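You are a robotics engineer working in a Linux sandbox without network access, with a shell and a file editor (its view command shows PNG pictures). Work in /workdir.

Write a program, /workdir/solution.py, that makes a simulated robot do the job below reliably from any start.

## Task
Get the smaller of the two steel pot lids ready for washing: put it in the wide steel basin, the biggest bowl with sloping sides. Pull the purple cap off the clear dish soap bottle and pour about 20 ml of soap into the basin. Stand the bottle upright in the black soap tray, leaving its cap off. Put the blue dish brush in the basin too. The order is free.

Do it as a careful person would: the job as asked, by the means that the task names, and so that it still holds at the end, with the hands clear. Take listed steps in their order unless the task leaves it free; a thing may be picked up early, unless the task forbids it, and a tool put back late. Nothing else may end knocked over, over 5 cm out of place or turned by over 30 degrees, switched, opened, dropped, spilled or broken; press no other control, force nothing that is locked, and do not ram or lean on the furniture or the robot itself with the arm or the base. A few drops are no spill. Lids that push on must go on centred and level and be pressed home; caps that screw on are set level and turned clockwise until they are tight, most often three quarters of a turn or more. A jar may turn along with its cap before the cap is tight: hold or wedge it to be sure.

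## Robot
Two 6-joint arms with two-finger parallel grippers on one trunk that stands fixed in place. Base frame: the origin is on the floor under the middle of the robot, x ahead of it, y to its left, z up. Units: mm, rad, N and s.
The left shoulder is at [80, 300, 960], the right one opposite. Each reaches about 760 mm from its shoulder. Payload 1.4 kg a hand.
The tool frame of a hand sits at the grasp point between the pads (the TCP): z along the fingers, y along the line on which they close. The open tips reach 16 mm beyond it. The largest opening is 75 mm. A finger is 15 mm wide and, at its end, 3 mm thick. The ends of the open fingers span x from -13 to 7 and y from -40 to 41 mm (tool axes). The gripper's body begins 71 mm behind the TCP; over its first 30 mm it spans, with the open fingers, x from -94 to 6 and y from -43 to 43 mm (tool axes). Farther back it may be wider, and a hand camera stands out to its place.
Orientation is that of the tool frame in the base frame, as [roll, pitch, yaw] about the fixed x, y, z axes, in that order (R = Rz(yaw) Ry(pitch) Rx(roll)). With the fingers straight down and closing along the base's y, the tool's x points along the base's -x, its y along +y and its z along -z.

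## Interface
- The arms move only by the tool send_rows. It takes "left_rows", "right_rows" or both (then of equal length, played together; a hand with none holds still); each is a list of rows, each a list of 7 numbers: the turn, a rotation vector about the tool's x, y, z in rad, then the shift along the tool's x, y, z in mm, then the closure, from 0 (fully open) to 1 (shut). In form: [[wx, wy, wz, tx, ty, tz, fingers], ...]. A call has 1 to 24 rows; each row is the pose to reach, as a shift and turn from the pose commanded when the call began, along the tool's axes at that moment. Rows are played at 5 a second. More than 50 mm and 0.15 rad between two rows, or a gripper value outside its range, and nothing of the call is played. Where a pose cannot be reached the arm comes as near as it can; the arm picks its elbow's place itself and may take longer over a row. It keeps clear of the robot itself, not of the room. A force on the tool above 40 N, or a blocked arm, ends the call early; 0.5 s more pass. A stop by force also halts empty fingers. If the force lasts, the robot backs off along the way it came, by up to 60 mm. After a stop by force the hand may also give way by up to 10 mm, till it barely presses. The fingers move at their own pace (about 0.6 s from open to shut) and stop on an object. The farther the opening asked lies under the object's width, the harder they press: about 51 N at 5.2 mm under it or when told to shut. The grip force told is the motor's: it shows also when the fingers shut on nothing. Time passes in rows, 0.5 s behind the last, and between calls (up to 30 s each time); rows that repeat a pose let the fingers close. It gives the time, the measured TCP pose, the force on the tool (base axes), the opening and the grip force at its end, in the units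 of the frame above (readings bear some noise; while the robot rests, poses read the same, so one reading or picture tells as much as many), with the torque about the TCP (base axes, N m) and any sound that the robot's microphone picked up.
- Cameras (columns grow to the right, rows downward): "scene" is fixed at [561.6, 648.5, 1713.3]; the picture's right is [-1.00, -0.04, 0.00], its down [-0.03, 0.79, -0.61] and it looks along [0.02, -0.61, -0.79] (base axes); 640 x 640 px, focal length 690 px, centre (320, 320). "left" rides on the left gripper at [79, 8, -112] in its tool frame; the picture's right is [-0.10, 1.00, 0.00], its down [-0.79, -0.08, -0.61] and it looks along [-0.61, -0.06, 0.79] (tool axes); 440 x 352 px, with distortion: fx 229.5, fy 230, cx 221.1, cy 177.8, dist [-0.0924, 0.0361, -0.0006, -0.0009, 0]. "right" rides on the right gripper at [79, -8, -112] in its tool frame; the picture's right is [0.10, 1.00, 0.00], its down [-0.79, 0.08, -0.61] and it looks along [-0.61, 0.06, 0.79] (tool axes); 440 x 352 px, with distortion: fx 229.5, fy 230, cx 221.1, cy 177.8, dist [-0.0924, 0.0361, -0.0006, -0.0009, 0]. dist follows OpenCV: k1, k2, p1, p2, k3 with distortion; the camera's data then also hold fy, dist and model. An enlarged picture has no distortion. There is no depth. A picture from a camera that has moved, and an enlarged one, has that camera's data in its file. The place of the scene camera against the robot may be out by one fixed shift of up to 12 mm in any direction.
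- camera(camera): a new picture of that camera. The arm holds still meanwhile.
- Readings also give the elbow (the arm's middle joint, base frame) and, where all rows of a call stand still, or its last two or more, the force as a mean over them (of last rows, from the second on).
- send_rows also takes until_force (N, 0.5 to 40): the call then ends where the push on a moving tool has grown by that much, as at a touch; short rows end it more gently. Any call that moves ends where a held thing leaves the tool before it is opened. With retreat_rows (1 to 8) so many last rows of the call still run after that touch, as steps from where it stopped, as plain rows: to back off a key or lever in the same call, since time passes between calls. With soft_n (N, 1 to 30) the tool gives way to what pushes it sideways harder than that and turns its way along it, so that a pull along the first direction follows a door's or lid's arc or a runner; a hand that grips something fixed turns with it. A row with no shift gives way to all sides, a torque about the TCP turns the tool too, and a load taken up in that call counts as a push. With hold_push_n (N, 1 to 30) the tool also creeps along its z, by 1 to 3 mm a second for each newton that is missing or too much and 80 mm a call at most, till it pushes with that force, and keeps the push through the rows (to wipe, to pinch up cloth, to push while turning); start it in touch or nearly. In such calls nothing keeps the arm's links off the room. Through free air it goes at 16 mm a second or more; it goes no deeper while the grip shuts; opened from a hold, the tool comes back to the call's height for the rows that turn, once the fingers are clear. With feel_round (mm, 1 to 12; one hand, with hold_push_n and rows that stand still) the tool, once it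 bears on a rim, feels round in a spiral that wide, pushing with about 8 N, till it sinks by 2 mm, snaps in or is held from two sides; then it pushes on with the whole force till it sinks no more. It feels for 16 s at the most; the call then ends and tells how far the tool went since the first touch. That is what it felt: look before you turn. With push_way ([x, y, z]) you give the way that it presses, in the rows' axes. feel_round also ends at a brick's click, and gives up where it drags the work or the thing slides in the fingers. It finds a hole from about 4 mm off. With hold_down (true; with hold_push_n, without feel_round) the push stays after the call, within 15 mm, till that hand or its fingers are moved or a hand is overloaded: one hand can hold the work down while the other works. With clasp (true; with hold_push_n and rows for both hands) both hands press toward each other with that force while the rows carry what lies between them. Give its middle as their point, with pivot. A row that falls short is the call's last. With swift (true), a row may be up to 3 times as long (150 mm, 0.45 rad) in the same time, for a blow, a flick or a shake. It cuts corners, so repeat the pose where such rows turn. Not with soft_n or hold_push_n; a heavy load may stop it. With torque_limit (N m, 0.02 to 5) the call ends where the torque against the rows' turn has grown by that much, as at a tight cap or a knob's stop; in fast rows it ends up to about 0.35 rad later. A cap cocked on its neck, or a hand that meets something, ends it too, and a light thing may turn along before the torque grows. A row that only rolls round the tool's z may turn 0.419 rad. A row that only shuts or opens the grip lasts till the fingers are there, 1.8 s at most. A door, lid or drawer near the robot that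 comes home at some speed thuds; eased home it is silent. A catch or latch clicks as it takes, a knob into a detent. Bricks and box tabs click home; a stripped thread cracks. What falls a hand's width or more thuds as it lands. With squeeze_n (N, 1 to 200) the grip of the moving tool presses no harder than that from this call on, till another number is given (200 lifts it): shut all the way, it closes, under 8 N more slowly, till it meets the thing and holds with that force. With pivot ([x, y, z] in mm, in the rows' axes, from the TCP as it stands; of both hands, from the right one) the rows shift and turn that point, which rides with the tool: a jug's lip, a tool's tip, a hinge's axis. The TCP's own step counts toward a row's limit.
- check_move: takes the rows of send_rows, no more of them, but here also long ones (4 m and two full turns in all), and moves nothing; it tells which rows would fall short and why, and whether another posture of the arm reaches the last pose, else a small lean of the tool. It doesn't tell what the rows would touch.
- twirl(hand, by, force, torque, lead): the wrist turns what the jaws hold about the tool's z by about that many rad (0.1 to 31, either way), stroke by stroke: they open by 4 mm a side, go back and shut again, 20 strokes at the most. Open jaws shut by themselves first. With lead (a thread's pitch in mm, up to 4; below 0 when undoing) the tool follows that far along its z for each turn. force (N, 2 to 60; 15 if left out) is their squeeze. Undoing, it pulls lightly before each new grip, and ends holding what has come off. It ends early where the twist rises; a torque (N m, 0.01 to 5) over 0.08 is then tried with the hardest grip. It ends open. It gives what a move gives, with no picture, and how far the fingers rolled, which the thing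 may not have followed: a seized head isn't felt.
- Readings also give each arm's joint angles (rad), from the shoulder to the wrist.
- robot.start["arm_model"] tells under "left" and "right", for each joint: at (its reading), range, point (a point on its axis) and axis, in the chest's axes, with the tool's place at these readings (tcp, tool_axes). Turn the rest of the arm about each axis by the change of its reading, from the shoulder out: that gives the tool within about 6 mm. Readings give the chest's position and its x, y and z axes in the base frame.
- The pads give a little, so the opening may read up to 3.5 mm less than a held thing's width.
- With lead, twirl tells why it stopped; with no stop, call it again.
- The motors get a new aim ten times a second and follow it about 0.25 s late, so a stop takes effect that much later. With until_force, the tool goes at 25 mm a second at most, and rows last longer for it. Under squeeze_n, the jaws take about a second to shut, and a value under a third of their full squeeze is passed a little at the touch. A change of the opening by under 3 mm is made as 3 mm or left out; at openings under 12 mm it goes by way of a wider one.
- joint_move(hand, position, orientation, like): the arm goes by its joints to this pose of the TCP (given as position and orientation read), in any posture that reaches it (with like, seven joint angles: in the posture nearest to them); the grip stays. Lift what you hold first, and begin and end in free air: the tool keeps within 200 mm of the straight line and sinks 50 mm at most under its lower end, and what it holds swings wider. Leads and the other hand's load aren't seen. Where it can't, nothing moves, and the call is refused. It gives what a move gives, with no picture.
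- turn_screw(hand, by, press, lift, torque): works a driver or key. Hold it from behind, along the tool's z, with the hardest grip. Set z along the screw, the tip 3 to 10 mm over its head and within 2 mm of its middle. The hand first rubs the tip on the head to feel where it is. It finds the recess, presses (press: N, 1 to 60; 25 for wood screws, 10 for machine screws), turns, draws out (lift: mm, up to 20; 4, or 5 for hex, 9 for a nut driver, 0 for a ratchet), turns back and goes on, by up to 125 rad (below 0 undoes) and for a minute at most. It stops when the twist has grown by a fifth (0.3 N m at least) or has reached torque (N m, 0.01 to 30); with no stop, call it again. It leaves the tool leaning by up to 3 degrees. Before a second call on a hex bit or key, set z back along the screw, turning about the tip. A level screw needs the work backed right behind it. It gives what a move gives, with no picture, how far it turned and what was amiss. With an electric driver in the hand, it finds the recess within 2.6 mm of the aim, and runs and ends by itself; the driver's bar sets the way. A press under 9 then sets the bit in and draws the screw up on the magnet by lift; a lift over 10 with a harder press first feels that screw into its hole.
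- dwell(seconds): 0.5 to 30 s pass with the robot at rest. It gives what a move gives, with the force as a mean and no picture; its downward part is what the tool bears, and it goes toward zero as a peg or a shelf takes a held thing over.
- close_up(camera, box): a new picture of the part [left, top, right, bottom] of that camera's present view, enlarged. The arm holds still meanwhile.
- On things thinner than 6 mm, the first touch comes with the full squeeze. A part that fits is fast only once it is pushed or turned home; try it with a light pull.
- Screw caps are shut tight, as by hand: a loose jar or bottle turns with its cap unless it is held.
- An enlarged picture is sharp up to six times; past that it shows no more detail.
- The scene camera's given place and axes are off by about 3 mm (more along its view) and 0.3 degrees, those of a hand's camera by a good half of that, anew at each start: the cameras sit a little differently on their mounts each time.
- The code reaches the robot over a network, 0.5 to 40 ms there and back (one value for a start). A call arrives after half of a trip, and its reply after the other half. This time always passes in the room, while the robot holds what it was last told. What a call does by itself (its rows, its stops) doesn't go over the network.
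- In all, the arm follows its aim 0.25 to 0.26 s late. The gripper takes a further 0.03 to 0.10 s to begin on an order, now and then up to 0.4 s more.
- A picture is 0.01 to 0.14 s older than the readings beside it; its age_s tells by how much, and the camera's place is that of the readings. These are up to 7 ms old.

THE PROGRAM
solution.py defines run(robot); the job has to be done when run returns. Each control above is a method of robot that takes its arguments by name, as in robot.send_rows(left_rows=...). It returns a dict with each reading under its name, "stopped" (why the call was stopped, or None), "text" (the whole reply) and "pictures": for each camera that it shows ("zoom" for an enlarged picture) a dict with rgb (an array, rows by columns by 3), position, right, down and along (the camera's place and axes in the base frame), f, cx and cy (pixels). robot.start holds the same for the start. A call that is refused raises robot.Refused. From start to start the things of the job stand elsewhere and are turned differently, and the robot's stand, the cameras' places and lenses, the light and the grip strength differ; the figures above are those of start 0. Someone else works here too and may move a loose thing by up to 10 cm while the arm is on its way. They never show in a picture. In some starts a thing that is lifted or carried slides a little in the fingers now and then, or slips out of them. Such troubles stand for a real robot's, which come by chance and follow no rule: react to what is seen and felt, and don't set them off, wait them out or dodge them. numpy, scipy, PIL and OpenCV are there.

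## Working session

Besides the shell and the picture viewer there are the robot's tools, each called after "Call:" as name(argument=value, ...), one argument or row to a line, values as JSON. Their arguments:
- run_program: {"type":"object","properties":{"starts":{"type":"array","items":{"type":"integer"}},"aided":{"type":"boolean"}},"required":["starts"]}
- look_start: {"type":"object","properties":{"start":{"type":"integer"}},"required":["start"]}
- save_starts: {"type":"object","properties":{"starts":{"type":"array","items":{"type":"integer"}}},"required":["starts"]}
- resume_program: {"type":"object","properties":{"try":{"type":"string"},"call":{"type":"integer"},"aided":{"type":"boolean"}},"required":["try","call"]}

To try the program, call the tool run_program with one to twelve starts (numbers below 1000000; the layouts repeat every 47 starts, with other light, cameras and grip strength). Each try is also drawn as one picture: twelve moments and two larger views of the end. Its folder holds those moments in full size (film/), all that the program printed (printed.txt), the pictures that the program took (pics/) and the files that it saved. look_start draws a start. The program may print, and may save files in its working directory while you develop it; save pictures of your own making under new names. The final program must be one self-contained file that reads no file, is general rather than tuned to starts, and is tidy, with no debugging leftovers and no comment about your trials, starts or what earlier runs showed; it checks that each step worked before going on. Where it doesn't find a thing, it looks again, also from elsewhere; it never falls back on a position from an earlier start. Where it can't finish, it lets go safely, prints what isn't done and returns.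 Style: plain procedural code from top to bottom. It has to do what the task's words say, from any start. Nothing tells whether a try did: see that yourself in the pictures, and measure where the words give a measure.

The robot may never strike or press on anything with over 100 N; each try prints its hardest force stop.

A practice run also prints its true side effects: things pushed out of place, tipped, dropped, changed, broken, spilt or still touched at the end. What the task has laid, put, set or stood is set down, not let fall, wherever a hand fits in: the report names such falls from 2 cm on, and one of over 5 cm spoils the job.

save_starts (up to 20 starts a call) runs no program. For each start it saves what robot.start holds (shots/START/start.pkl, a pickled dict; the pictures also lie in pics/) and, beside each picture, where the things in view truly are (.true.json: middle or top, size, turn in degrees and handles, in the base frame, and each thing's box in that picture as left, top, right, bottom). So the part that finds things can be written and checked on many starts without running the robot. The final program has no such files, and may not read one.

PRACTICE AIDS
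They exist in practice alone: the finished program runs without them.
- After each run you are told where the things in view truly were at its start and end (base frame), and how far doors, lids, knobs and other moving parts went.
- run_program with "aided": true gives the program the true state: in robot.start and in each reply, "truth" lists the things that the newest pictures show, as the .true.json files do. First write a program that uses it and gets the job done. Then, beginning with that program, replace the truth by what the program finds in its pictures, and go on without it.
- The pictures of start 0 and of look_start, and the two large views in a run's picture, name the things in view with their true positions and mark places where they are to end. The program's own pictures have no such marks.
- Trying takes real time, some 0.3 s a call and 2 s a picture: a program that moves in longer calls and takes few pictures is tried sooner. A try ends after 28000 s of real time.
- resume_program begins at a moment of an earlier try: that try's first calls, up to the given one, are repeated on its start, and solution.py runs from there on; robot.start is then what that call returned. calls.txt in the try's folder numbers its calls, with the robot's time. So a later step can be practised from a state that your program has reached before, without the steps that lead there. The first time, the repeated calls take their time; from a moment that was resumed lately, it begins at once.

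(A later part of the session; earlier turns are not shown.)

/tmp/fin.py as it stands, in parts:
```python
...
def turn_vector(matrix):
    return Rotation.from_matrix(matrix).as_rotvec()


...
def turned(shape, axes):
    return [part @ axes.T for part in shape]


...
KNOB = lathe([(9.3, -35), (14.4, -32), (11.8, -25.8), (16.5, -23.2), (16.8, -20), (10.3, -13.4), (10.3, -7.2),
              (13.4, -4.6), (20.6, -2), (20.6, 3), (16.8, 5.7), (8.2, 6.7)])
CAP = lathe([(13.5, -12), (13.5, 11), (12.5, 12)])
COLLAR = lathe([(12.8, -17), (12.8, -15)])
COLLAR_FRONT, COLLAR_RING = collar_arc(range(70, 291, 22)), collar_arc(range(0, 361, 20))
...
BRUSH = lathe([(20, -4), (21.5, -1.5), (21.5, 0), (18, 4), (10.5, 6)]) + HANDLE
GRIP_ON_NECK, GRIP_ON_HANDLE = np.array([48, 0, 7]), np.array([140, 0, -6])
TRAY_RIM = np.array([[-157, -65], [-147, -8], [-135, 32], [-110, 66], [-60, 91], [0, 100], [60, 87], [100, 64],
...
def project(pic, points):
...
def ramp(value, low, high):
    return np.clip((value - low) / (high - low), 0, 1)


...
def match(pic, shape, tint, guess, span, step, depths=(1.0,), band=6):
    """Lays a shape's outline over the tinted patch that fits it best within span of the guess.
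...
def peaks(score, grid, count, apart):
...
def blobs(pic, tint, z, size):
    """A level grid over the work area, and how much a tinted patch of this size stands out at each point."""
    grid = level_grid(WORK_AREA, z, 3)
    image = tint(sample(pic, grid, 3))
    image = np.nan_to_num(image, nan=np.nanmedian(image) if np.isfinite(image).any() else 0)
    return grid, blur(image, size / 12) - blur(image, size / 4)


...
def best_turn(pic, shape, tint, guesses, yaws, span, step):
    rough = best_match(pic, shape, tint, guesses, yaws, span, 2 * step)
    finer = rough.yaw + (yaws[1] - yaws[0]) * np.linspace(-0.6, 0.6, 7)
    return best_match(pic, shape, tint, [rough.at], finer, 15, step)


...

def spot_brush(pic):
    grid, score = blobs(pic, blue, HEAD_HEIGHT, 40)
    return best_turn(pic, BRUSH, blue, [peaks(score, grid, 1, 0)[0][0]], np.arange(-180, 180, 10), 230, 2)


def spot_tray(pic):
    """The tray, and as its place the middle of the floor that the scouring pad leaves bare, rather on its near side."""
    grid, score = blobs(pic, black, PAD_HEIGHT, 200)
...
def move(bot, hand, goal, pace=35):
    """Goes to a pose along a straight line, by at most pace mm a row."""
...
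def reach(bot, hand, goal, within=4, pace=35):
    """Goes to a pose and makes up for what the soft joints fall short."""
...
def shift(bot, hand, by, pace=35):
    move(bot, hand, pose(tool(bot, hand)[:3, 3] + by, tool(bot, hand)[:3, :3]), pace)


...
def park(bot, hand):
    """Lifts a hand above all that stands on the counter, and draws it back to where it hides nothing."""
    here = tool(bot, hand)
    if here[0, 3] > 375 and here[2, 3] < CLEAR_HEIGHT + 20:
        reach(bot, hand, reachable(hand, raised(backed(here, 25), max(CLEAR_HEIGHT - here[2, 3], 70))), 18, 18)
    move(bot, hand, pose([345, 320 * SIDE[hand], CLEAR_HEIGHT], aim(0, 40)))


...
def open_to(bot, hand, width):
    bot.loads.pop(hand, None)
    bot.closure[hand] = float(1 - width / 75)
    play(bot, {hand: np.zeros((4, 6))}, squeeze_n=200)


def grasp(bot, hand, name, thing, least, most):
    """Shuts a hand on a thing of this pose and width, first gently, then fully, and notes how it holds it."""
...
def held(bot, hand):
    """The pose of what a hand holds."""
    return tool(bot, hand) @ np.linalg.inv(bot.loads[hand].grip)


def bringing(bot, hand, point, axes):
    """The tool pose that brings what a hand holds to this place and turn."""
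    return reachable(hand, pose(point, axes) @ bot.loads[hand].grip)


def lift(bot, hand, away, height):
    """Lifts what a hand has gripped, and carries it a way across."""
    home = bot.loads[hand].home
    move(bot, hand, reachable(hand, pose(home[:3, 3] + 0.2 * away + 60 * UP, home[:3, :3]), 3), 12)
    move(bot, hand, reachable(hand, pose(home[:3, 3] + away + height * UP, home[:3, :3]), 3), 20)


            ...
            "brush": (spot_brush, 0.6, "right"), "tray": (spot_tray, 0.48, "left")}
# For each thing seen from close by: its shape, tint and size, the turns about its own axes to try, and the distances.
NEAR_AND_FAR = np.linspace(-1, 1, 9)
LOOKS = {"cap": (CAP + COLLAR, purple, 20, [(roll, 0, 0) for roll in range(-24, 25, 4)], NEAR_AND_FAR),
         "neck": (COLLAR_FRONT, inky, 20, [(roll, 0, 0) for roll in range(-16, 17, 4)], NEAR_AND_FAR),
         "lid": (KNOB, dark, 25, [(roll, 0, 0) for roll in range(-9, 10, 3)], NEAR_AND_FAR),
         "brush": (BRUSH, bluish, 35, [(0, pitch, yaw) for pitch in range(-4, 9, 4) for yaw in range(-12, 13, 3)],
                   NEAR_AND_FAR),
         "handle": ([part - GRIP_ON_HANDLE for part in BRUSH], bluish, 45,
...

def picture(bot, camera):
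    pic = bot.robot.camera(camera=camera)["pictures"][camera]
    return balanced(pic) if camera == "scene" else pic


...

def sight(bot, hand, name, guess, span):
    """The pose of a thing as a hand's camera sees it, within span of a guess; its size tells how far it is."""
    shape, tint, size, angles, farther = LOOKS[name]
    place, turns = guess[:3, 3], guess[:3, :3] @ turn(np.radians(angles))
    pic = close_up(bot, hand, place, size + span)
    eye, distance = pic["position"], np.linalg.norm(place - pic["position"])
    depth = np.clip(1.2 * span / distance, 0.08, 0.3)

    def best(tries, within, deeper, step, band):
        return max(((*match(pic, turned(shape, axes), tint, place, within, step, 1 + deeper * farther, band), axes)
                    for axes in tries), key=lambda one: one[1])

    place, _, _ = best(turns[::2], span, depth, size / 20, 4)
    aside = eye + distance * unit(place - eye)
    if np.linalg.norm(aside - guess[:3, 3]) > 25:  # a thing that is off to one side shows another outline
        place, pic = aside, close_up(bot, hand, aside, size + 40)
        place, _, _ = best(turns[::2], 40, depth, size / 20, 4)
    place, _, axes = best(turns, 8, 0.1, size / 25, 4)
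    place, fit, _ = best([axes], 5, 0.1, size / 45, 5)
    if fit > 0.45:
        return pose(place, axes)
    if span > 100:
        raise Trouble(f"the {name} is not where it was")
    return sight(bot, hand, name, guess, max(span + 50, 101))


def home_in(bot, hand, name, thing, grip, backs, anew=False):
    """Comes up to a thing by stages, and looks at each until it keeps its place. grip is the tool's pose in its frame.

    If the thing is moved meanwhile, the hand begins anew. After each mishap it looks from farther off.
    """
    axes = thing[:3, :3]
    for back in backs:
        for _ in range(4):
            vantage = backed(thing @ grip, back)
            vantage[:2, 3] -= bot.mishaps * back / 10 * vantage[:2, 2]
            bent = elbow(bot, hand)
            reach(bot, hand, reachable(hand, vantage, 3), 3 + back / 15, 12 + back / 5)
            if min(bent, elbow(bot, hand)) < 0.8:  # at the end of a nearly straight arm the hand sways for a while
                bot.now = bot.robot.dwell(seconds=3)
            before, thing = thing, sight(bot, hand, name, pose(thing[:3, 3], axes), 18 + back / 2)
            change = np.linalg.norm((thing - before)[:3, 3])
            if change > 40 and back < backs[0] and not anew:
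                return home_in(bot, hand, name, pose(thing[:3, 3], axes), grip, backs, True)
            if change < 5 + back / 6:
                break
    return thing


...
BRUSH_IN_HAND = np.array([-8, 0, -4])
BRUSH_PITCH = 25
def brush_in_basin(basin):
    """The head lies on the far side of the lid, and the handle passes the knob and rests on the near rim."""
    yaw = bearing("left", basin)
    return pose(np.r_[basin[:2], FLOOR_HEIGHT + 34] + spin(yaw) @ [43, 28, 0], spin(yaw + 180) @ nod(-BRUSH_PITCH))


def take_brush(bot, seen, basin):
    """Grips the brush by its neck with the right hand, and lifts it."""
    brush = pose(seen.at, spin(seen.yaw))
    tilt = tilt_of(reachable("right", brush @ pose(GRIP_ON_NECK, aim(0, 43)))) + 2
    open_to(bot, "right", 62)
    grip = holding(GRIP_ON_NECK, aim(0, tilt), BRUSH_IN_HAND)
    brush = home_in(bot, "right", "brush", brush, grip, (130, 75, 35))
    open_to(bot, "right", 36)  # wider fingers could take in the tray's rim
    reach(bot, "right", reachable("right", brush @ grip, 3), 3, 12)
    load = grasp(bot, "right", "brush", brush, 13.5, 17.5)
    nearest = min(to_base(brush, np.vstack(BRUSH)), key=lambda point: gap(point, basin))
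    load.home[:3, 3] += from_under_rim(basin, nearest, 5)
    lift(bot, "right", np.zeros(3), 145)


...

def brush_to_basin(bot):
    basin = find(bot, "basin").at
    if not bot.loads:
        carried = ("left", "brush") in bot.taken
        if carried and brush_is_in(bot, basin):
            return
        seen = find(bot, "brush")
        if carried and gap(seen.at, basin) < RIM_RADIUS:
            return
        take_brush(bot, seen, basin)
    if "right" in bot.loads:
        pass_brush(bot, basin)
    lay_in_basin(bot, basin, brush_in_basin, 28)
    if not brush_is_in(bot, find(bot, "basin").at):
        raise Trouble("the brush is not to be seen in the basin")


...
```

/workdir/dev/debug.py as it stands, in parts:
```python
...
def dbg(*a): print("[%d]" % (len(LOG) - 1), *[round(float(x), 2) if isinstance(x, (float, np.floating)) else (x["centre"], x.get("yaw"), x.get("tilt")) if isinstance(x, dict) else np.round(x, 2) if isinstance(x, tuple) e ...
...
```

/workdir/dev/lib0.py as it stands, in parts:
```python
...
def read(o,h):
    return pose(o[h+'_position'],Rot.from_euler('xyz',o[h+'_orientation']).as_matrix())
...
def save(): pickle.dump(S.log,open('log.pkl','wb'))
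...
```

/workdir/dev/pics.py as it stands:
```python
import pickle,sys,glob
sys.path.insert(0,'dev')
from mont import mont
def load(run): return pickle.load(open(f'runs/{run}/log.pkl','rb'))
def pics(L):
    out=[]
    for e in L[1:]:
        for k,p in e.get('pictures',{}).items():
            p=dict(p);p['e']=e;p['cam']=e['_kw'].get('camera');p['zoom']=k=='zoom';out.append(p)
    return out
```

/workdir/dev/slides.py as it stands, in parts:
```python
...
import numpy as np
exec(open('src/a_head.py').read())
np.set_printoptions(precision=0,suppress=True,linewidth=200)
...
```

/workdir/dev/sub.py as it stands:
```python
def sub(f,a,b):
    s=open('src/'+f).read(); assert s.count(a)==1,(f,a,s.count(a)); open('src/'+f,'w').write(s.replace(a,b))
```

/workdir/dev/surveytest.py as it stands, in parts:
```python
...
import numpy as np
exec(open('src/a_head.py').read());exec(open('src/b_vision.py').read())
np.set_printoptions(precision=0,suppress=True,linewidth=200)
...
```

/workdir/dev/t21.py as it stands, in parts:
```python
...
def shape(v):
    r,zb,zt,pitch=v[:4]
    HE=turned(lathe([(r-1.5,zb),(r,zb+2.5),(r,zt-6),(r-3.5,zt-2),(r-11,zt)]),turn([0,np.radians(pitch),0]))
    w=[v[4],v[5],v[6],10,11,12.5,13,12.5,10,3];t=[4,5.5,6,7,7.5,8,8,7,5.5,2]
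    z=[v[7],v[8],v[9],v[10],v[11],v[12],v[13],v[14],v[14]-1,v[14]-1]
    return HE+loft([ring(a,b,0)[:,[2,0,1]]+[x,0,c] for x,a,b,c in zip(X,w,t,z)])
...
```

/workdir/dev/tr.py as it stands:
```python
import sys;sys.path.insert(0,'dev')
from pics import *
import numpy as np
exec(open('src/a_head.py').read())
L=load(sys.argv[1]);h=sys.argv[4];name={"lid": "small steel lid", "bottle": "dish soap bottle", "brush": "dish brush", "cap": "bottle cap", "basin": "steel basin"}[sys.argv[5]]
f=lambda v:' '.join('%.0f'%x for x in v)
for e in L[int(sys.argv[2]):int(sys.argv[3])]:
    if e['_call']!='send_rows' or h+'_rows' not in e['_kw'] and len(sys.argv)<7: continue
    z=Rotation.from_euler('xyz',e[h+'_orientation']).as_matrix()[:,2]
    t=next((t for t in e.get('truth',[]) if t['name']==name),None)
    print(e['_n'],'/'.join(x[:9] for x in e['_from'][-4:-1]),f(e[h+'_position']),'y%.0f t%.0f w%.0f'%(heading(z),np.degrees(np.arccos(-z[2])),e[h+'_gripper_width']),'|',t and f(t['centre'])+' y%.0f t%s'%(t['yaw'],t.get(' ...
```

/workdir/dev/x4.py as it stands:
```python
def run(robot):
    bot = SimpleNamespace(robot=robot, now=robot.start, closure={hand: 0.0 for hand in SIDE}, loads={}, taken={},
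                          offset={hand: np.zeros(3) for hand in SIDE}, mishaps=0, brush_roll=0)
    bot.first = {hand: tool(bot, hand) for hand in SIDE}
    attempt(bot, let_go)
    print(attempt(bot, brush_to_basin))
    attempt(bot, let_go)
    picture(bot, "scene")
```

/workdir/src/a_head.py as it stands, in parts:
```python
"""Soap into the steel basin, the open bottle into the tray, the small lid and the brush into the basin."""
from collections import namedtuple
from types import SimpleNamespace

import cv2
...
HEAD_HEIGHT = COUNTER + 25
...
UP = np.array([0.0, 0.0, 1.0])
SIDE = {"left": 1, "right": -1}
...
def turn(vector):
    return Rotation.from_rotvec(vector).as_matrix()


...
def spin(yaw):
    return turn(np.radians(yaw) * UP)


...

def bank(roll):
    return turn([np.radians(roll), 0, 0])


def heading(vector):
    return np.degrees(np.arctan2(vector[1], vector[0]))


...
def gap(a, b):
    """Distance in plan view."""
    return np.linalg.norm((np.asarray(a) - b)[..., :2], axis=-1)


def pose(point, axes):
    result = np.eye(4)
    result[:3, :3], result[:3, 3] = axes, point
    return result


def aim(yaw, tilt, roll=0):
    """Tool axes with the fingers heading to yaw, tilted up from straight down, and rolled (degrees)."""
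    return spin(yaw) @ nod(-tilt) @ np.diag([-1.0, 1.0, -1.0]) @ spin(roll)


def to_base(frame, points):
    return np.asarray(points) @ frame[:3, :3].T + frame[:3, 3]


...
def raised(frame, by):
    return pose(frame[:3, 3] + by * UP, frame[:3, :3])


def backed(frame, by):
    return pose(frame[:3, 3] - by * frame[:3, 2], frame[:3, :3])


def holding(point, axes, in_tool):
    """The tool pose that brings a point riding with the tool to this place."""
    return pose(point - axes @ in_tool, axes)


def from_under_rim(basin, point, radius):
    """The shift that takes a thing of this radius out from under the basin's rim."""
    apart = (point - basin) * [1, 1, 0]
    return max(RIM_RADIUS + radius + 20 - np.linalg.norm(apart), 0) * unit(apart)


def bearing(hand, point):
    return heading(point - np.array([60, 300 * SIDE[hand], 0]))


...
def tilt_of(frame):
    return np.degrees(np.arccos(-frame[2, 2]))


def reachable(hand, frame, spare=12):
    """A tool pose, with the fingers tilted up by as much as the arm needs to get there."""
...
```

```bash
cd /workdir && cp src_old9/*.py src/ && grep -l 'GRIP_ON_NECK, GRIP_ON_HANDLE =' src/*.py && python3 - <<'E'
import sys;sys.path.insert(0,'dev')
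from sub import sub
sub('a_head.py','from types import SimpleNamespace\n','from collections import namedtuple\nfrom types import SimpleNamespace\n')
sub('a_head.py','''def heading(vector):''','''def bank(roll):
    return turn([np.radians(roll), 0, 0])


def heading(vector):''')
sub('b_vision.py','''GRIP_ON_NECK, GRIP_ON_HANDLE =''','''BRUSH_ROLLS = (0, -88, 88)  # on its bristles, and on either side
GRIP_ON_NECK, GRIP_ON_HANDLE =''')
sub('b_vision.py','''def spot_brush(pic):
    grid, score = blobs(pic, blue, HEAD_HEIGHT, 40)
    return best_turn(pic, BRUSH, blue, [peaks(score, grid, 1, 0)[0][0]], np.arange(-180, 180, 10), 230, 2)
''','''def spot_brush(pic):
    """The brush on its bristles or, if that fits clearly better, on a side."""
    grid, score = blobs(pic, blue, HEAD_HEIGHT, 40)
    guesses, yaws = [peaks(score, grid, 1, 0)[0][0]], np.arange(-180, 180, 10)
    tries = [best_turn(pic, turned(BRUSH, bank(roll)), blue, guesses, yaws, 230, 2) for roll in BRUSH_ROLLS]
    return max(tries, key=lambda found: found.fit + 0.04 * (found is tries[0]))
''')
s=open('src/d_find.py').read()
a=s.index('# For each thing seen from close by');b=s.index('\n\ndef picture(')
s=s[:a]+'''# A thing seen from close by: its shape, tint and size, the turns (roll, pitch, yaw) and the distances to try,
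# and the least fit that counts.
Look = namedtuple("Look", "name shape tint size angles farther least", defaults=(np.linspace(-1, 1, 9), 0.45))
CAP_LOOK = Look("cap", CAP + COLLAR, purple, 20, [(roll, 0, 0) for roll in range(-24, 25, 4)])
NECK_LOOK = Look("neck", COLLAR_FRONT, inky, 20, [(roll, 0, 0) for roll in range(-16, 17, 4)])
LID_LOOK = Look("lid", KNOB, dark, 25, [(roll, 0, 0) for roll in range(-9, 10, 3)])
BRUSH_LOOK = Look("brush", BRUSH, bluish, 35,
                  [(0, pitch, yaw) for pitch in range(-4, 9, 4) for yaw in range(-12, 13, 3)], least=0.55)
ROLL_LOOK = BRUSH_LOOK._replace(angles=[(roll, 0, yaw) for roll in BRUSH_ROLLS for yaw in range(-18, 19, 3)])
HANDLE_LOOK = Look("handle", [part - GRIP_ON_HANDLE for part in BRUSH], bluish, 45,
                   [(0, pitch, yaw) for pitch in range(-8, 9, 4) for yaw in range(-9, 10, 3)],
                   np.array([-0.12, 0, 0.12]))
'''+s[b:]
open('src/d_find.py','w').write(s)
sub('d_find.py','def sight(bot, hand, name, guess, span):','def sight(bot, hand, look, guess, span):')
sub('d_find.py','''    shape, tint, size, angles, farther = LOOKS[name]
    place, turns = guess[:3, 3], guess[:3, :3] @ turn(np.radians(angles))
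''','''    name, shape, tint, size, angles, farther, least = look
    place, turns = guess[:3, 3], guess[:3, :3] @ Rotation.from_euler("xyz", angles, degrees=True).as_matrix()
''')
sub('d_find.py','''    if fit > 0.45:
        return pose(place, axes)''','''    if fit > least:
        return pose(place, axes)''')
sub('d_find.py','return sight(bot, hand, name, guess,','return sight(bot, hand, look, guess,')
sub('d_find.py','def home_in(bot, hand, name, thing','def home_in(bot, hand, look, thing')
sub('d_find.py','sight(bot, hand, name, pose(thing','sight(bot, hand, look, pose(thing')
sub('d_find.py','return home_in(bot, hand, name, pose','return home_in(bot, hand, look, pose')
import re
for f in ('e_bottle.py','f_lid.py'):
    s=open('src/'+f).read()
    s=re.sub(r'((?:home_in|sight)\(bot, "\w+", |grip_bottle\(bot, )"(\w+)"',lambda m:m[1]+m[2].upper()+'_LOOK',s)
    open('src/'+f,'w').write(s)
s=open('src/g_brush.py').read()
a=s.index('def take_brush');b=s.index('def brush_to_basin')
s=s[:a]+'''def as_it_lies(bot, look):
    """A look at the brush with its roll in the shape, so that its pose stays level and it is gripped from above."""
    return look._replace(shape=turned(look.shape, bank(bot.brush_roll)))


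def take_brush(bot, seen, basin):
    """Grips the brush by its neck with the right hand, and lifts it."""
    brush = pose(seen.at, spin(seen.yaw))
    fingers = aim(0, tilt_of(reachable("right", brush @ pose(GRIP_ON_NECK, aim(0, 43)))) + 2)
    open_to(bot, "right", 62)
    reach(bot, "right", reachable("right", backed(brush @ pose(GRIP_ON_NECK, fingers), 135), 3), 12)
    rolled = sight(bot, "right", ROLL_LOOK, brush, 83)
    bot.brush_roll = round(np.degrees(np.arctan2(rolled[2, 1], rolled[2, 2])))
    on_side = bot.brush_roll != 0  # then its neck lies lower, and is thinner between the fingers
    grip = holding(bank(bot.brush_roll) @ GRIP_ON_NECK + 9 * on_side * UP, fingers, BRUSH_IN_HAND)
    brush = home_in(bot, "right", as_it_lies(bot, BRUSH_LOOK), pose(rolled[:3, 3], brush[:3, :3]), grip, (130, 75, 35))
    open_to(bot, "right", 36)  # wider fingers could take in the tray's rim
    reach(bot, "right", reachable("right", brush @ grip, 3), 3, 12)
    load = grasp(bot, "right", "brush", brush, *((7, 16) if on_side else (13.5, 17.5)))
    nearest = min(to_base(brush, np.vstack(BRUSH)), key=lambda point: gap(point, basin))
    load.home[:3, 3] += from_under_rim(basin, nearest, 5)
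    lift(bot, "right", np.zeros(3), 145)


def pass_brush(bot, basin):
    """The left hand takes the brush over by its handle, so that the head points away from it."""
    over_rim = to_base(raised(brush_in_basin(basin), 28), GRIP_ON_HANDLE)
    tilt = tilt_of(reachable("left", pose(over_rim, aim(bearing("left", basin), 35)))) + BRUSH_PITCH
    grip = holding(np.zeros(3), aim(180, min(tilt, 64)), BRUSH_IN_HAND)
    for place, yaw in (([470, -140, 1015], 45), ([430, -105, 995], 85), ([430, -105, 945], 90)):
        move(bot, "right", bringing(bot, "right", place, spin(yaw)), 25)
    open_to(bot, "left", 65)
    along = pose(bank(bot.brush_roll) @ GRIP_ON_HANDLE, np.eye(3))
    handle = home_in(bot, "left", as_it_lies(bot, HANDLE_LOOK), held(bot, "right") @ along, raised(grip, 15), (110, 65))
    move(bot, "left", backed(handle @ grip, 30), 15)
    reach(bot, "left", handle @ grip, 3, 12)
    load = grasp(bot, "left", "brush", handle @ np.linalg.inv(along), 11 if bot.brush_roll else 19, 28)
    load.home = brush_in_basin(basin) @ load.grip
    open_to(bot, "right", 70)
    park(bot, "right")
    shift(bot, "left", 65 * UP, 20)


def brush_is_in(bot, basin):
    """Whether the scene camera shows the brush leaning in the basin."""
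    pic, laid = picture(bot, "scene"), brush_in_basin(basin)
    return any(match(pic, turned(BRUSH, spin(yaw) @ laid[:3, :3] @ bank(roll)), blue, laid[:3, 3], 50, 2)[1] > 0.6
               for roll in BRUSH_ROLLS for yaw in range(-40, 41, 5))


'''+s[b:]
open('src/g_brush.py','w').write(s)
sub('h_run.py','for hand in SIDE},\n                          soap=','for hand in SIDE}, brush_roll=0,\n                          soap=')
E
grep -n '_LOOK' src/[ef]*.py | cut -c1-150; cat dev/x4.py | head -6; sh dev/final.sh /tmp/fin.py; awk 'length>120' /tmp/fin.py; sh dev/mk.sh dev/x4.py
```

```text
src/b_vision.py
src/e_bottle.py:45:    bottle = home_in(bot, "right", CAP_LOOK, pose(bottle[:3, 3], spin(5)), grip, (85, 40))
src/e_bottle.py:57:    bottle = home_in(bot, "right", CAP_LOOK, bottle, pose([-79, 0, -56], aim(0, 45)), (100,))
src/e_bottle.py:62:    load = grip_bottle(bot, CAP_LOOK, pose(bottle[:3, 3], spin(np.clip(yaw, -22, 40))))
src/e_bottle.py:77:        grip_bottle(bot, NECK_LOOK, last.home @ np.linalg.inv(last.grip))
src/e_bottle.py:127:    cap = home_in(bot, "left", CAP_LOOK, pose(held(bot, "right")[:3, 3], spin(-80)), HAND_ON_CAP, (100, 40))
src/e_bottle.py:252:    if gap(sight(bot, "right", NECK_LOOK, bottle, 35)[:3, 3], bottle[:3, 3]) > 40:
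src/f_lid.py:26:    knob = home_in(bot, "left", LID_LOOK, knob, raised(tips, 30), (50, 15))
src/f_lid.py:58:        knob = home_in(bot, "left", LID_LOOK, facing(seen.at, basin), lookout, (160,))
src/f_lid.py:68:    before, knob = knob, home_in(bot, "left", LID_LOOK, knob, grip, (110, 70))
src/f_lid.py:71:    knob = home_in(bot, "left", LID_LOOK, knob, grip, (30, 0))


def run(robot):
    bot = SimpleNamespace(robot=robot, now=robot.start, closure={hand: 0.0 for hand in SIDE}, loads={}, taken={},
                          offset={hand: np.zeros(3) for hand in SIDE}, mishaps=0, brush_roll=0)
    bot.first = {hand: tool(bot, hand) for hand in SIDE}
```

Call:
resume_program(
  try="072_start173",
  call=171,
  aided=true,
)

```text
start 173: the program ran to its end; ended at 373 s after 63 calls; force stops 0; side effects: none; picture: runs/073_start173/film.png
truly, at the start (base frame, mm): small steel lid middle [673.0, 438.0, 887.0], turned 127.0 degrees; steel basin middle [690.0, 160.0, 905.0], turned -180.0 degrees; dish soap bottle middle [650.0, -20.0, 942.0], turned 180.0 degrees; black soap tray top [670.0, -220.0, 863.0], turned 180.0 degrees; dish brush middle [670.0, -80.0, 880.0], turned -180.0 degrees; soap tray middle [675.0, -219.0, 877.0], turned 180.0 degrees; scouring pad middle [696.0, -229.0, 870.0]; kitchen scale tare button middle [614.0, 725.0, 879.0], slid to -0.0 (shut 0.0, open 2.0); bottle cap middle [650.0, -20.0, 1015.0], turned 180.0 degrees
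truly, at the end (base frame, mm): small steel lid middle [692.0, 161.0, 895.0], turned 101.0 degrees; steel basin middle [696.0, 164.0, 905.0], turned 178.0 degrees; dish soap bottle middle [609.0, -235.0, 945.0], turned -150.0 degrees; black soap tray top [670.0, -220.0, 863.0], turned 180.0 degrees; dish brush middle [668.0, 201.0, 933.0], turned -5.0 degrees; soap tray middle [675.0, -220.0, 877.0], turned 180.0 degrees; bottle cap middle [633.0, 546.0, 872.0], turned 1.0 degrees; scouring pad middle [696.0, -229.0, 870.0]
truly, parts that move: kitchen scale tare button slides from 0 (shut) to 2 (open) mm: -0 at the start, -0 to -0 on the way, -0 at the end; top drawer slides from 0 (shut) to 515 (open) mm: -0 at the start, -0 to -0 on the way, -0 at the end; second drawer slides from 0 (shut) to 515 (open) mm: 0 at the start, 0 to 0 on the way, 0 at the end; right low cupboard door turns from 0 (shut) to 108 (open) degrees: 0 at the start, 0 to 0 on the way, 0 at the end
True
```

```bash
cd /workdir; cut -c1-170 runs/073_start173/dbg.txt; python3 dev/tr.py 073_start173 1 30 right brush | cut -c1-120 | tail -14
```

```text
[3] find basin [690. 164. 951.] 0 0.84
[4] find brush [533.2 -31.4 885. ] -8.0 0.93
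[7] sight brush [535.2 -44.4 861.4] [  2.  -13.  -23.6] [-88.   0.   0.] 0.7
[9] sight brush [531.1 -46.  868.6] [-4.2 -1.6  7.2] [-0.  4. -0.] 0.69
[11] sight brush [537.2 -48.7 863.8] [ 6.1 -2.7 -4.8] [0. 0. 0.] 0.67
[13] sight brush [531.6 -47.8 868.5] [-5.6  0.9  4.8] [0. 0. 0.] 0.67
[18] short right 8.76
[20] grasp brush 10.7
[28] sight handle [427.   51.4 948.7] [-10.3  14.4   0.3] [ 0.2 -8.   3. ] 0.6
[30] sight handle [425.9  46.3 957.9] [-1.1 -5.1  9.2] [ 0.2 -4.   6. ] 0.62
[35] grasp brush 15.9
[42] check basin [0. 0. 0.] 0.59
[49] lower 50.17 [0.  9.1 2.9 4.4 1.5 2.4 0.6]
[51] down brush ([669.0, 200.0, 933.0], -4.0, 92)
[55] find basin [698. 166. 951.] 0 0.78
10 home_in/reach/move 527 -40 920 y-9 t41 w62 | 629 -65 872 y176 t82 
12 home_in/reach/move 560 -43 893 y-7 t45 w62 | 629 -65 872 y176 t82 
14 brush_to_/take_brus/open_to 560 -43 893 y-7 t45 w36 | 629 -65 872 y176 t82 
15 take_brus/reach/move 574 -44 878 y-7 t45 w36 | 629 -65 872 y176 t82 
16 take_brus/reach/move 578 -42 877 y-7 t46 w36 | 629 -65 872 y176 t82 
17 take_brus/reach/move 580 -43 877 y-7 t46 w36 | 629 -65 872 y176 t82 
18 take_brus/reach/move 580 -43 876 y-7 t46 w36 | 629 -65 872 y176 t82 
19 brush_to_/take_brus/grasp 584 -42 876 y-6 t46 w11 | 632 -56 872 y180 t87 
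20 brush_to_/take_brus/grasp 584 -42 876 y-6 t46 w11 | 632 -56 872 y180 t87 
21 take_brus/lift/move 577 -58 900 y-11 t43 w11 | 625 -72 892 y179 t90 
22 take_brus/lift/move 586 -45 1018 y-7 t47 w11 | 635 -61 1012 y179 t85 
23 brush_to_/pass_brus/move 497 -92 1014 y47 t45 w11 | 538 -61 1004 y-127 t84 
24 brush_to_/pass_brus/move 423 -58 1008 y85 t47 w11 | 438 -9 998 y-88 t85 
25 brush_to_/pass_brus/move 419 -52 956 y92 t46 w11 | 429 -2 946 y-82 t83 
```

Call:
resume_program(
  try="070_start164",
  call=270,
  aided=true,
)

```text
start 164: the program ran to its end; ended at 636 s after 98 calls; force stops 0; side effects: dish soap tipped; spilled 15 ml or g; something was spilt; picture: runs/074_start164/film.png
truly, at the start (base frame, mm): small steel lid middle [773.0, 299.0, 887.0], turned -168.0 degrees; steel basin middle [690.0, 60.0, 905.0], turned -180.0 degrees; dish soap bottle middle [650.0, -120.0, 942.0], turned 180.0 degrees; black soap tray top [670.0, -320.0, 863.0], turned 180.0 degrees; dish brush middle [670.0, -180.0, 880.0], turned -180.0 degrees; soap tray middle [675.0, -319.0, 877.0], turned 180.0 degrees; scouring pad middle [696.0, -329.0, 870.0]; bottle cap middle [650.0, -120.0, 1015.0], turned 180.0 degrees
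truly, at the end (base frame, mm): small steel lid middle [705.0, 89.0, 895.0], turned 174.0 degrees; steel basin middle [709.0, 89.0, 905.0], turned -178.0 degrees; dish soap bottle middle [650.0, -499.0, 881.0], turned -177.0 degrees; black soap tray top [671.0, -315.0, 863.0], turned -176.0 degrees; dish brush middle [700.0, -201.0, 872.0], turned 173.0 degrees; bottle cap middle [626.0, 414.0, 872.0], turned -14.0 degrees; soap tray middle [676.0, -315.0, 877.0], turned -176.0 degrees; scouring pad middle [701.0, -335.0, 870.0]; kitchen scale tare button middle [614.0, 625.0, 879.0], slid to -0.0 (shut 0.0, open 2.0)
truly, parts that move: top drawer slides from 0 (shut) to 515 (open) mm: -0 at the start, -0 to -0 on the way, -0 at the end; second drawer slides from 0 (shut) to 515 (open) mm: 0 at the start, 0 to 0 on the way, 0 at the end; kettle switch turns from 0 (shut) to 14 (open) degrees: 0 at the start, 0 to 0 on the way, 0 at the end; right low cupboard door turns from 0 (shut) to 108 (open) degrees: 0 at the start, 0 to 0 on the way, 0 at the end; kitchen scale tare button slides from 0 (shut) to 2 (open) mm: -0 at the start, -0 to -0 on the way, -0 at the end
Mishap: the right hand does not get to its place
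Mishap: the brush is not where it was
Mishap: the brush is not where it was
Mishap: the brush is not where it was
Mishap: the brush is not where it was
Mishap: the brush is not where it was
False
```

```bash
cd /workdir; cut -c1-170 runs/074_start164/dbg.txt | head -24; python3 dev/tr.py 074_start164 1 32 right brush | cut -c1-120 | head -20;  python3 dev/tr.py 074_start164 1 99 right bottle | cut -d'|' -f2 | uniq -c; python3 dev/tr.py 074_start164 1 99 right basin | cut -d'|' -f2 | uniq -c; ls runs/074_start164/pics | grep png | head -12 | tr '\n' ' '; uptime
```

```text
[3] find basin [706.  94. 951.] 0 0.67
[4] find brush [ 610.  -166.9  885. ] -16.0 0.75
[7] sight brush [ 662.  -180.6  837.9] [ 52.  -13.7 -47.1] [88.   2.3  2.4] 0.59
[9] sight brush [ 657.2 -184.5  848.9] [-4.8 -3.9 11. ] [0. 0. 3.] 0.71
[11] sight brush [ 653.8 -177.4  855.7] [-3.4  7.1  6.8] [-0.2  8.   3. ] 0.59
[16] sight brush [ 632.2 -176.1  868.8] [-21.6   1.3  13. ] [-0.1  4.   3. ] 0.75
[21] sight brush [ 642.6 -179.1  859. ] [10.4 -3.  -9.8] [-0.2  8.   3. ] 0.63
[25] sight brush [ 635.2 -180.6  860.9] [-7.4 -1.5  2. ] [-0.2  8.   3. ] 0.59
[30] short right 20.56
[30] TROUBLE brush_to_basin the right hand does not get to its place
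[32] OUT OF REACH right [ 673.2 -186.9 1048.4] 13.09 96.09
[35] find basin [706.  94. 951.] 0 0.67
[36] find brush [ 602.9 -162.1  885. ] -16.0 0.85
[39] sight brush [ 687.8 -186.   810.8] [ 84.9 -23.9 -74.2] [88.   2.3  2.4] 0.57
[42] sight brush [ 645.2 -180.5  858.5] [-42.5   5.5  47.7] [0. 0. 3.] 0.65
[44] sight brush [ 665.3 -171.3  836.2] [ 20.1   9.2 -22.4] [ 0.1 -4.   3. ] 0.69
[46] sight brush [ 668.7 -179.1  842.5] [ 3.4 -7.8  6.3] [0. 0. 3.] 0.67
[48] sight brush [ 639.7 -178.   859.6] [-29.    1.2  17.1] [0. 0. 3.] 0.73
[51] sight brush [ 743.  -206.   857.6] [103.4 -28.1  -2. ] [-0.4  8.   6. ] 0.37
[52] sight brush [ 742.6 -206.4  856.7] [103.  -28.4  -2.8] [-0.4  8.   6. ] 0.38
[52] TROUBLE brush_to_basin the brush is not where it was
[56] find basin [706.  94. 951.] 0 0.67
[57] find brush [ 597.  -200.2  885. ] -2.0 0.63
[60] sight brush [ 602.4 -187.7  875.3] [ 5.4 12.5 -9.7] [ 0.  0. -3.] 0.47
2 let_go/park/move 344 -321 1032 y-0 t40 w74 | 710 -189 876 y164 t100 
5 brush_to_/take_brus/open_to 343 -321 1032 y-0 t40 w62 | 710 -189 876 y164 t100 
6 take_brus/reach/move 560 -155 981 y-15 t44 w62 | 710 -189 876 y164 t100 
8 home_in/reach/move 612 -174 931 y-17 t45 w62 | 710 -189 876 y164 t100 
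10 home_in/reach/move 648 -188 904 y-13 t45 w62 | 710 -189 876 y164 t100 
12 home_in/reach/move 680 -190 886 y-13 t42 w62 | 710 -189 876 y164 t100 
13 home_in/reach/move 679 -191 884 y-13 t41 w62 | 710 -189 876 y164 t100 
14 home_in/reach/move 677 -191 879 y-14 t41 w62 | 710 -189 876 y164 t100 
17 home_in/reach/move 653 -191 877 y-14 t39 w62 | 706 -188 876 y164 t100 
18 home_in/reach/move 646 -187 885 y-13 t39 w62 | 704 -188 876 y165 t103 
19 home_in/reach/move 651 -185 895 y-12 t41 w62 | 704 -188 876 y165 t104 
22 home_in/reach/move 665 -188 893 y-13 t39 w62 | 704 -188 876 y165 t104 
23 home_in/reach/move 665 -192 883 y-13 t38 w62 | 704 -188 876 y165 t104 
26 brush_to_/take_brus/open_to 665 -193 882 y-13 t38 w36 | 704 -186 876 y165 t100 
27 take_brus/reach/move 680 -196 876 y-12 t41 w36 | 704 -185 876 y165 t100 
28 take_brus/reach/move 688 -196 875 y-12 t42 w36 | 705 -184 876 y165 t100 
29 take_brus/reach/move 688 -196 874 y-12 t42 w36 | 705 -184 876 y165 t100 
30 take_brus/reach/move 688 -196 873 y-12 t43 w36 | 705 -184 876 y164 t100 
31 attempt/recover/open_to 690 -190 874 y-10 t43 w65 | 705 -184 876 y164 t100 
      5  647 -478 893 y-178 t106 
      2  648 -478 893 y-178 t106 
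      1  648 -482 881 y-175 t90 
     11  651 -483 881 y-175 t90 
      5  651 -486 881 y-174 t90 
      3  651 -486 881 y-175 t90 
      1  651 -493 881 y-175 t90 
     26  650 -499 881 y-177 t90 
     54  709 89 905 y-178 t0 
310_scene.png 311_left.png 312_right.png 315_scene.png 316_scene.png 319_zoom.png 321_zoom.png 323_zoom.png 329_zoom.png 334_zoom.png 339_zoom.png 349_scene.png  22:00:36 up 20:49,  0 users,  load average: 0.11, 0.13, 0.08
```

View /workdir/runs/074_start164/film.png

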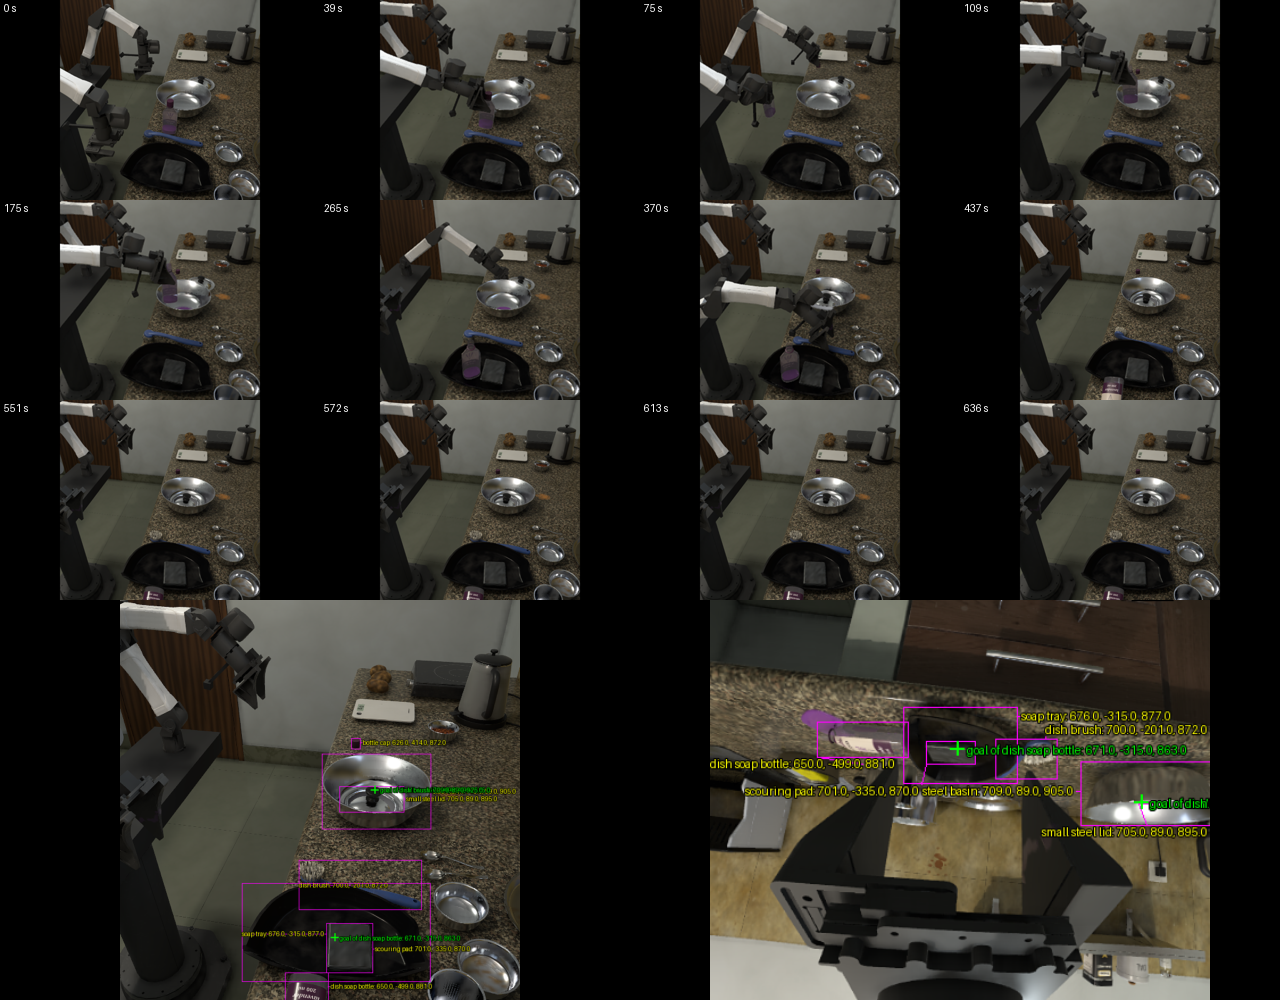

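```bash
cd /workdir && cat > dev/side3.py <<'E'
import sys,glob,re,pickle
import numpy as np
from PIL import Image
exec(open('/tmp/fin.py').read())
W=Image.new('RGB',(1600,1280));k=0
for d,ns,roll,yaw in (('073_start173',(9,11,13,30),-88,-8),('074_start164',(7,9,11,16),88,-16)):
    L=pickle.load(open(f'runs/{d}/log.pkl','rb'));lines={int(re.match(r'\[(\d+)',l)[1]):l for l in open(f'runs/{d}/dbg.txt') if 'sight' in l}
    for n in ns:
        pic=L[n]['pictures']['zoom'];v=[float(x) for x in re.findall(r'-?\d+\.?\d*',lines[n])]
        im=np.ascontiguousarray(pic['rgb']).copy();s=800/im.shape[1];im=cv2.resize(im,None,fx=s,fy=s)
        if n!=30:
            e=np.array(v[7:10]) if n!=7 else np.array([0,0,3])
            m=np.zeros(im.shape[:2],np.uint8)
            for part in turned(BRUSH,spin(yaw)@turn(np.radians(e))@bank(roll)):
                cv2.fillConvexPoly(m,cv2.convexHull((s*project(pic,part+v[1:4])).astype(np.int32)),255)
            cv2.drawContours(im,cv2.findContours(m,cv2.RETR_LIST,cv2.CHAIN_APPROX_NONE)[0],-1,(255,255,0),1)
            c=s*project(pic,np.array(v[1:4]));x,y=int(np.clip(c[0]-200,0,400)),int(np.clip(c[1]-150,0,im.shape[0]-400))
            im=im[y:y+400,x:x+400]
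        W.paste(Image.fromarray(im).resize((400,400)),(400*(k%4),400*(k//4)));k+=1
W.crop((0,0,1600,800)).save('view/a.png')
E
python3 dev/side3.py
```

```text
(no output)
```

View /workdir/view/a.png

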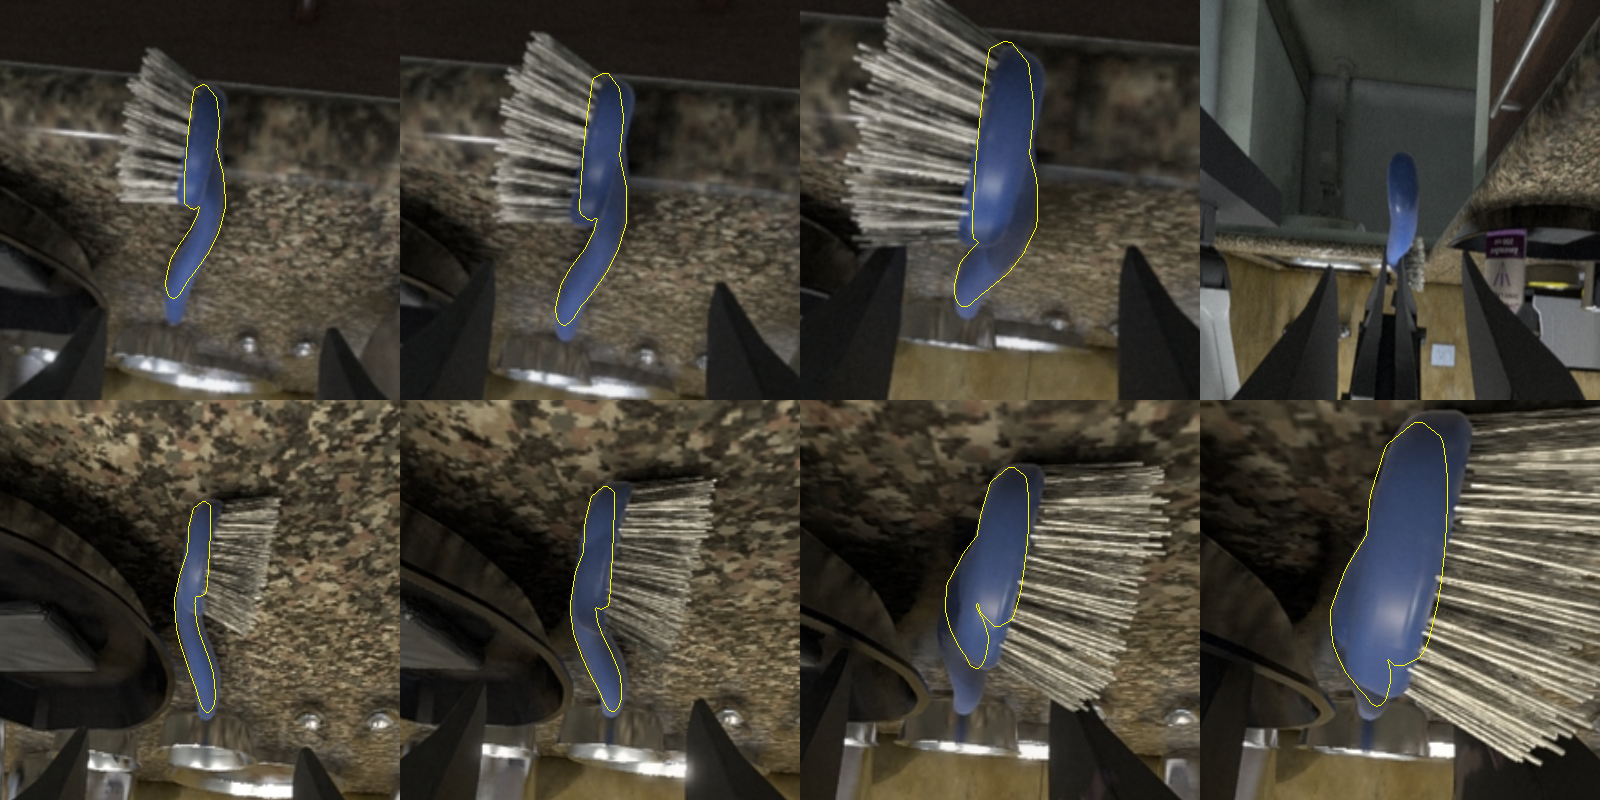

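```bash
cd /workdir && cat > dev/side4.py <<'E'
import sys,glob,re,pickle
import numpy as np
exec(open('/tmp/fin.py').read())
np.set_printoptions(suppress=True,precision=0,linewidth=200)
d,ns,roll,yaw,head=(('073_start173',(9,11,13),-88,-8,[530,-40,880]),('074_start164',(7,9,11,16),88,-16,[612,-165,884]))[int(sys.argv[1])]
L=pickle.load(open(f'runs/{d}/log.pkl','rb'));head=np.array(head,float)
A=[(r,p,y) for r in (-12,0,12) for p in (-4,0,4) for y in (-6,0,6)]
for n in ns:
    close_up=lambda *a:L[n]['pictures']['zoom'];eye=L[n]['pictures']['zoom']['position']
    out=[]
    for tint,ang in ((bluish,A),(lambda c:ramp(c[...,2]-c[...,0],-0.1,0.35),A)):
        look=BRUSH_LOOK._replace(shape=turned(BRUSH,bank(roll)),angles=ang,tint=tint,least=-1)
        fits=[];m0=match
        def match(*a,**k):
            r=m0(*a,**k);fits.append(r[1]);return r
        s=sight(None,'right',look,pose(head,spin(yaw)),45);match=m0
        out.append((s[:3,3],round(np.linalg.norm(s[:3,3]-eye)-np.linalg.norm(head-eye)),np.degrees(turn_vector(spin(-yaw)@s[:3,:3])),round(fits[-1],2)))
    print(d,n,round(np.linalg.norm(head-eye)),*out[0],'|',*out[1],flush=True)
E
(python3 dev/side4.py 0 > /tmp/s0 & python3 dev/side4.py 1 > /tmp/s1; wait); cat /tmp/s0 /tmp/s1
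```

```text
073_start173 9 206 [541. -48. 861.] 20 [12.  0. -0.] 0.8 | [542. -48. 861.] 21 [12.  0. -0.] 0.81
073_start173 11 155 [545. -49. 858.] 25 [12.  0. -0.] 0.79 | [539. -49. 864.] 17 [12.  0. -0.] 0.79
073_start173 13 111 [535. -48. 867.] 10 [12.  0. -0.] 0.83 | [536. -48. 867.] 11 [12.  0. -0.] 0.83
074_start164 7 224 [ 684. -185.  817.] 99 [12.  4. -0.] 0.62 | [ 684. -185.  817.] 100 [12.  4. -0.] 0.62
074_start164 9 151 [ 662. -184.  842.] 67 [12.  4. -0.] 0.72 | [ 662. -184.  842.] 67 [12.  4. -0.] 0.72
074_start164 11 106 [ 662. -177.  847.] 61 [12.  0. -0.] 0.57 | [ 617. -175.  881.] 6 [12.  5.  6.] 0.67
074_start164 16 71 [ 618. -174.  877.] 9 [12.  5.  6.] 0.77 | [ 618. -174.  877.] 9 [12.  5.  6.] 0.77
```

```bash
cd /workdir && python3 - <<'E'
s=open('dev/side4.py').read()
s=s.replace("for tint,ang in ((bluish,A),(lambda c:ramp(c[...,2]-c[...,0],-0.1,0.35),A)):","for shape,ang in ((BRUSH,[(r,p,y) for r in (-12,0,12) for p in (-4,0,4,8,12) for y in (-6,0,6)]),(BRUSH[:6],A),(BRUSH[:4],A)):")
s=s.replace("turned(BRUSH,bank(roll)),angles=ang,tint=tint","turned(shape,bank(roll)),angles=ang").replace("*out[1],","*out[1],'|',*out[2],")
open('dev/side4.py','w').write(s)
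E
(python3 dev/side4.py 0 > /tmp/s0 & python3 dev/side4.py 1 > /tmp/s1; wait); cat /tmp/s0 /tmp/s1
```

```text
073_start173 9 206 [541. -48. 861.] 20 [12.  0. -0.] 0.8 | [535. -47. 866.] 12 [12.  4. -0.] 0.82 | [612. -64. 894.] 72 [12. -4.  0.] 0.71
073_start173 11 155 [545. -49. 858.] 25 [12.  0. -0.] 0.79 | [534. -48. 868.] 10 [12.  4. -0.] 0.82 | [548. -48. 856.] 28 [12.  5.  6.] 0.7
073_start173 13 111 [535. -48. 867.] 10 [12.  0. -0.] 0.83 | [517. -46. 879.] -11 [ 0.  4. -6.] 0.81 | [517. -46. 879.] -11 [ 0.  4. -6.] 0.81
074_start164 7 224 [ 665. -181.  834.] 74 [12.  8. -1.] 0.7 | [ 677. -185.  826.] 88 [12.  5.  6.] 0.73 | [ 643. -177.  852.] 45 [12.  4. -0.] 0.82
074_start164 9 151 [ 662. -184.  842.] 67 [12.  4. -0.] 0.72 | [ 642. -182.  861.] 40 [12.  1.  6.] 0.8 | [ 621. -177.  875.] 15 [12.  0. -0.] 0.87
074_start164 11 106 [ 625. -176.  874.] 16 [11. 13.  5.] 0.83 | [ 621. -175.  877.] 11 [12.  5.  6.] 0.81 | [ 606. -175.  888.] -7 [12.  1.  6.] 0.86
074_start164 16 71 [ 617. -175.  879.] 7 [12.  9.  5.] 0.92 | [ 617. -174.  879.] 7 [12.  5.  6.] 0.92 | [ 617. -176.  878.] 8 [12. -4.  0.] 0.88
```

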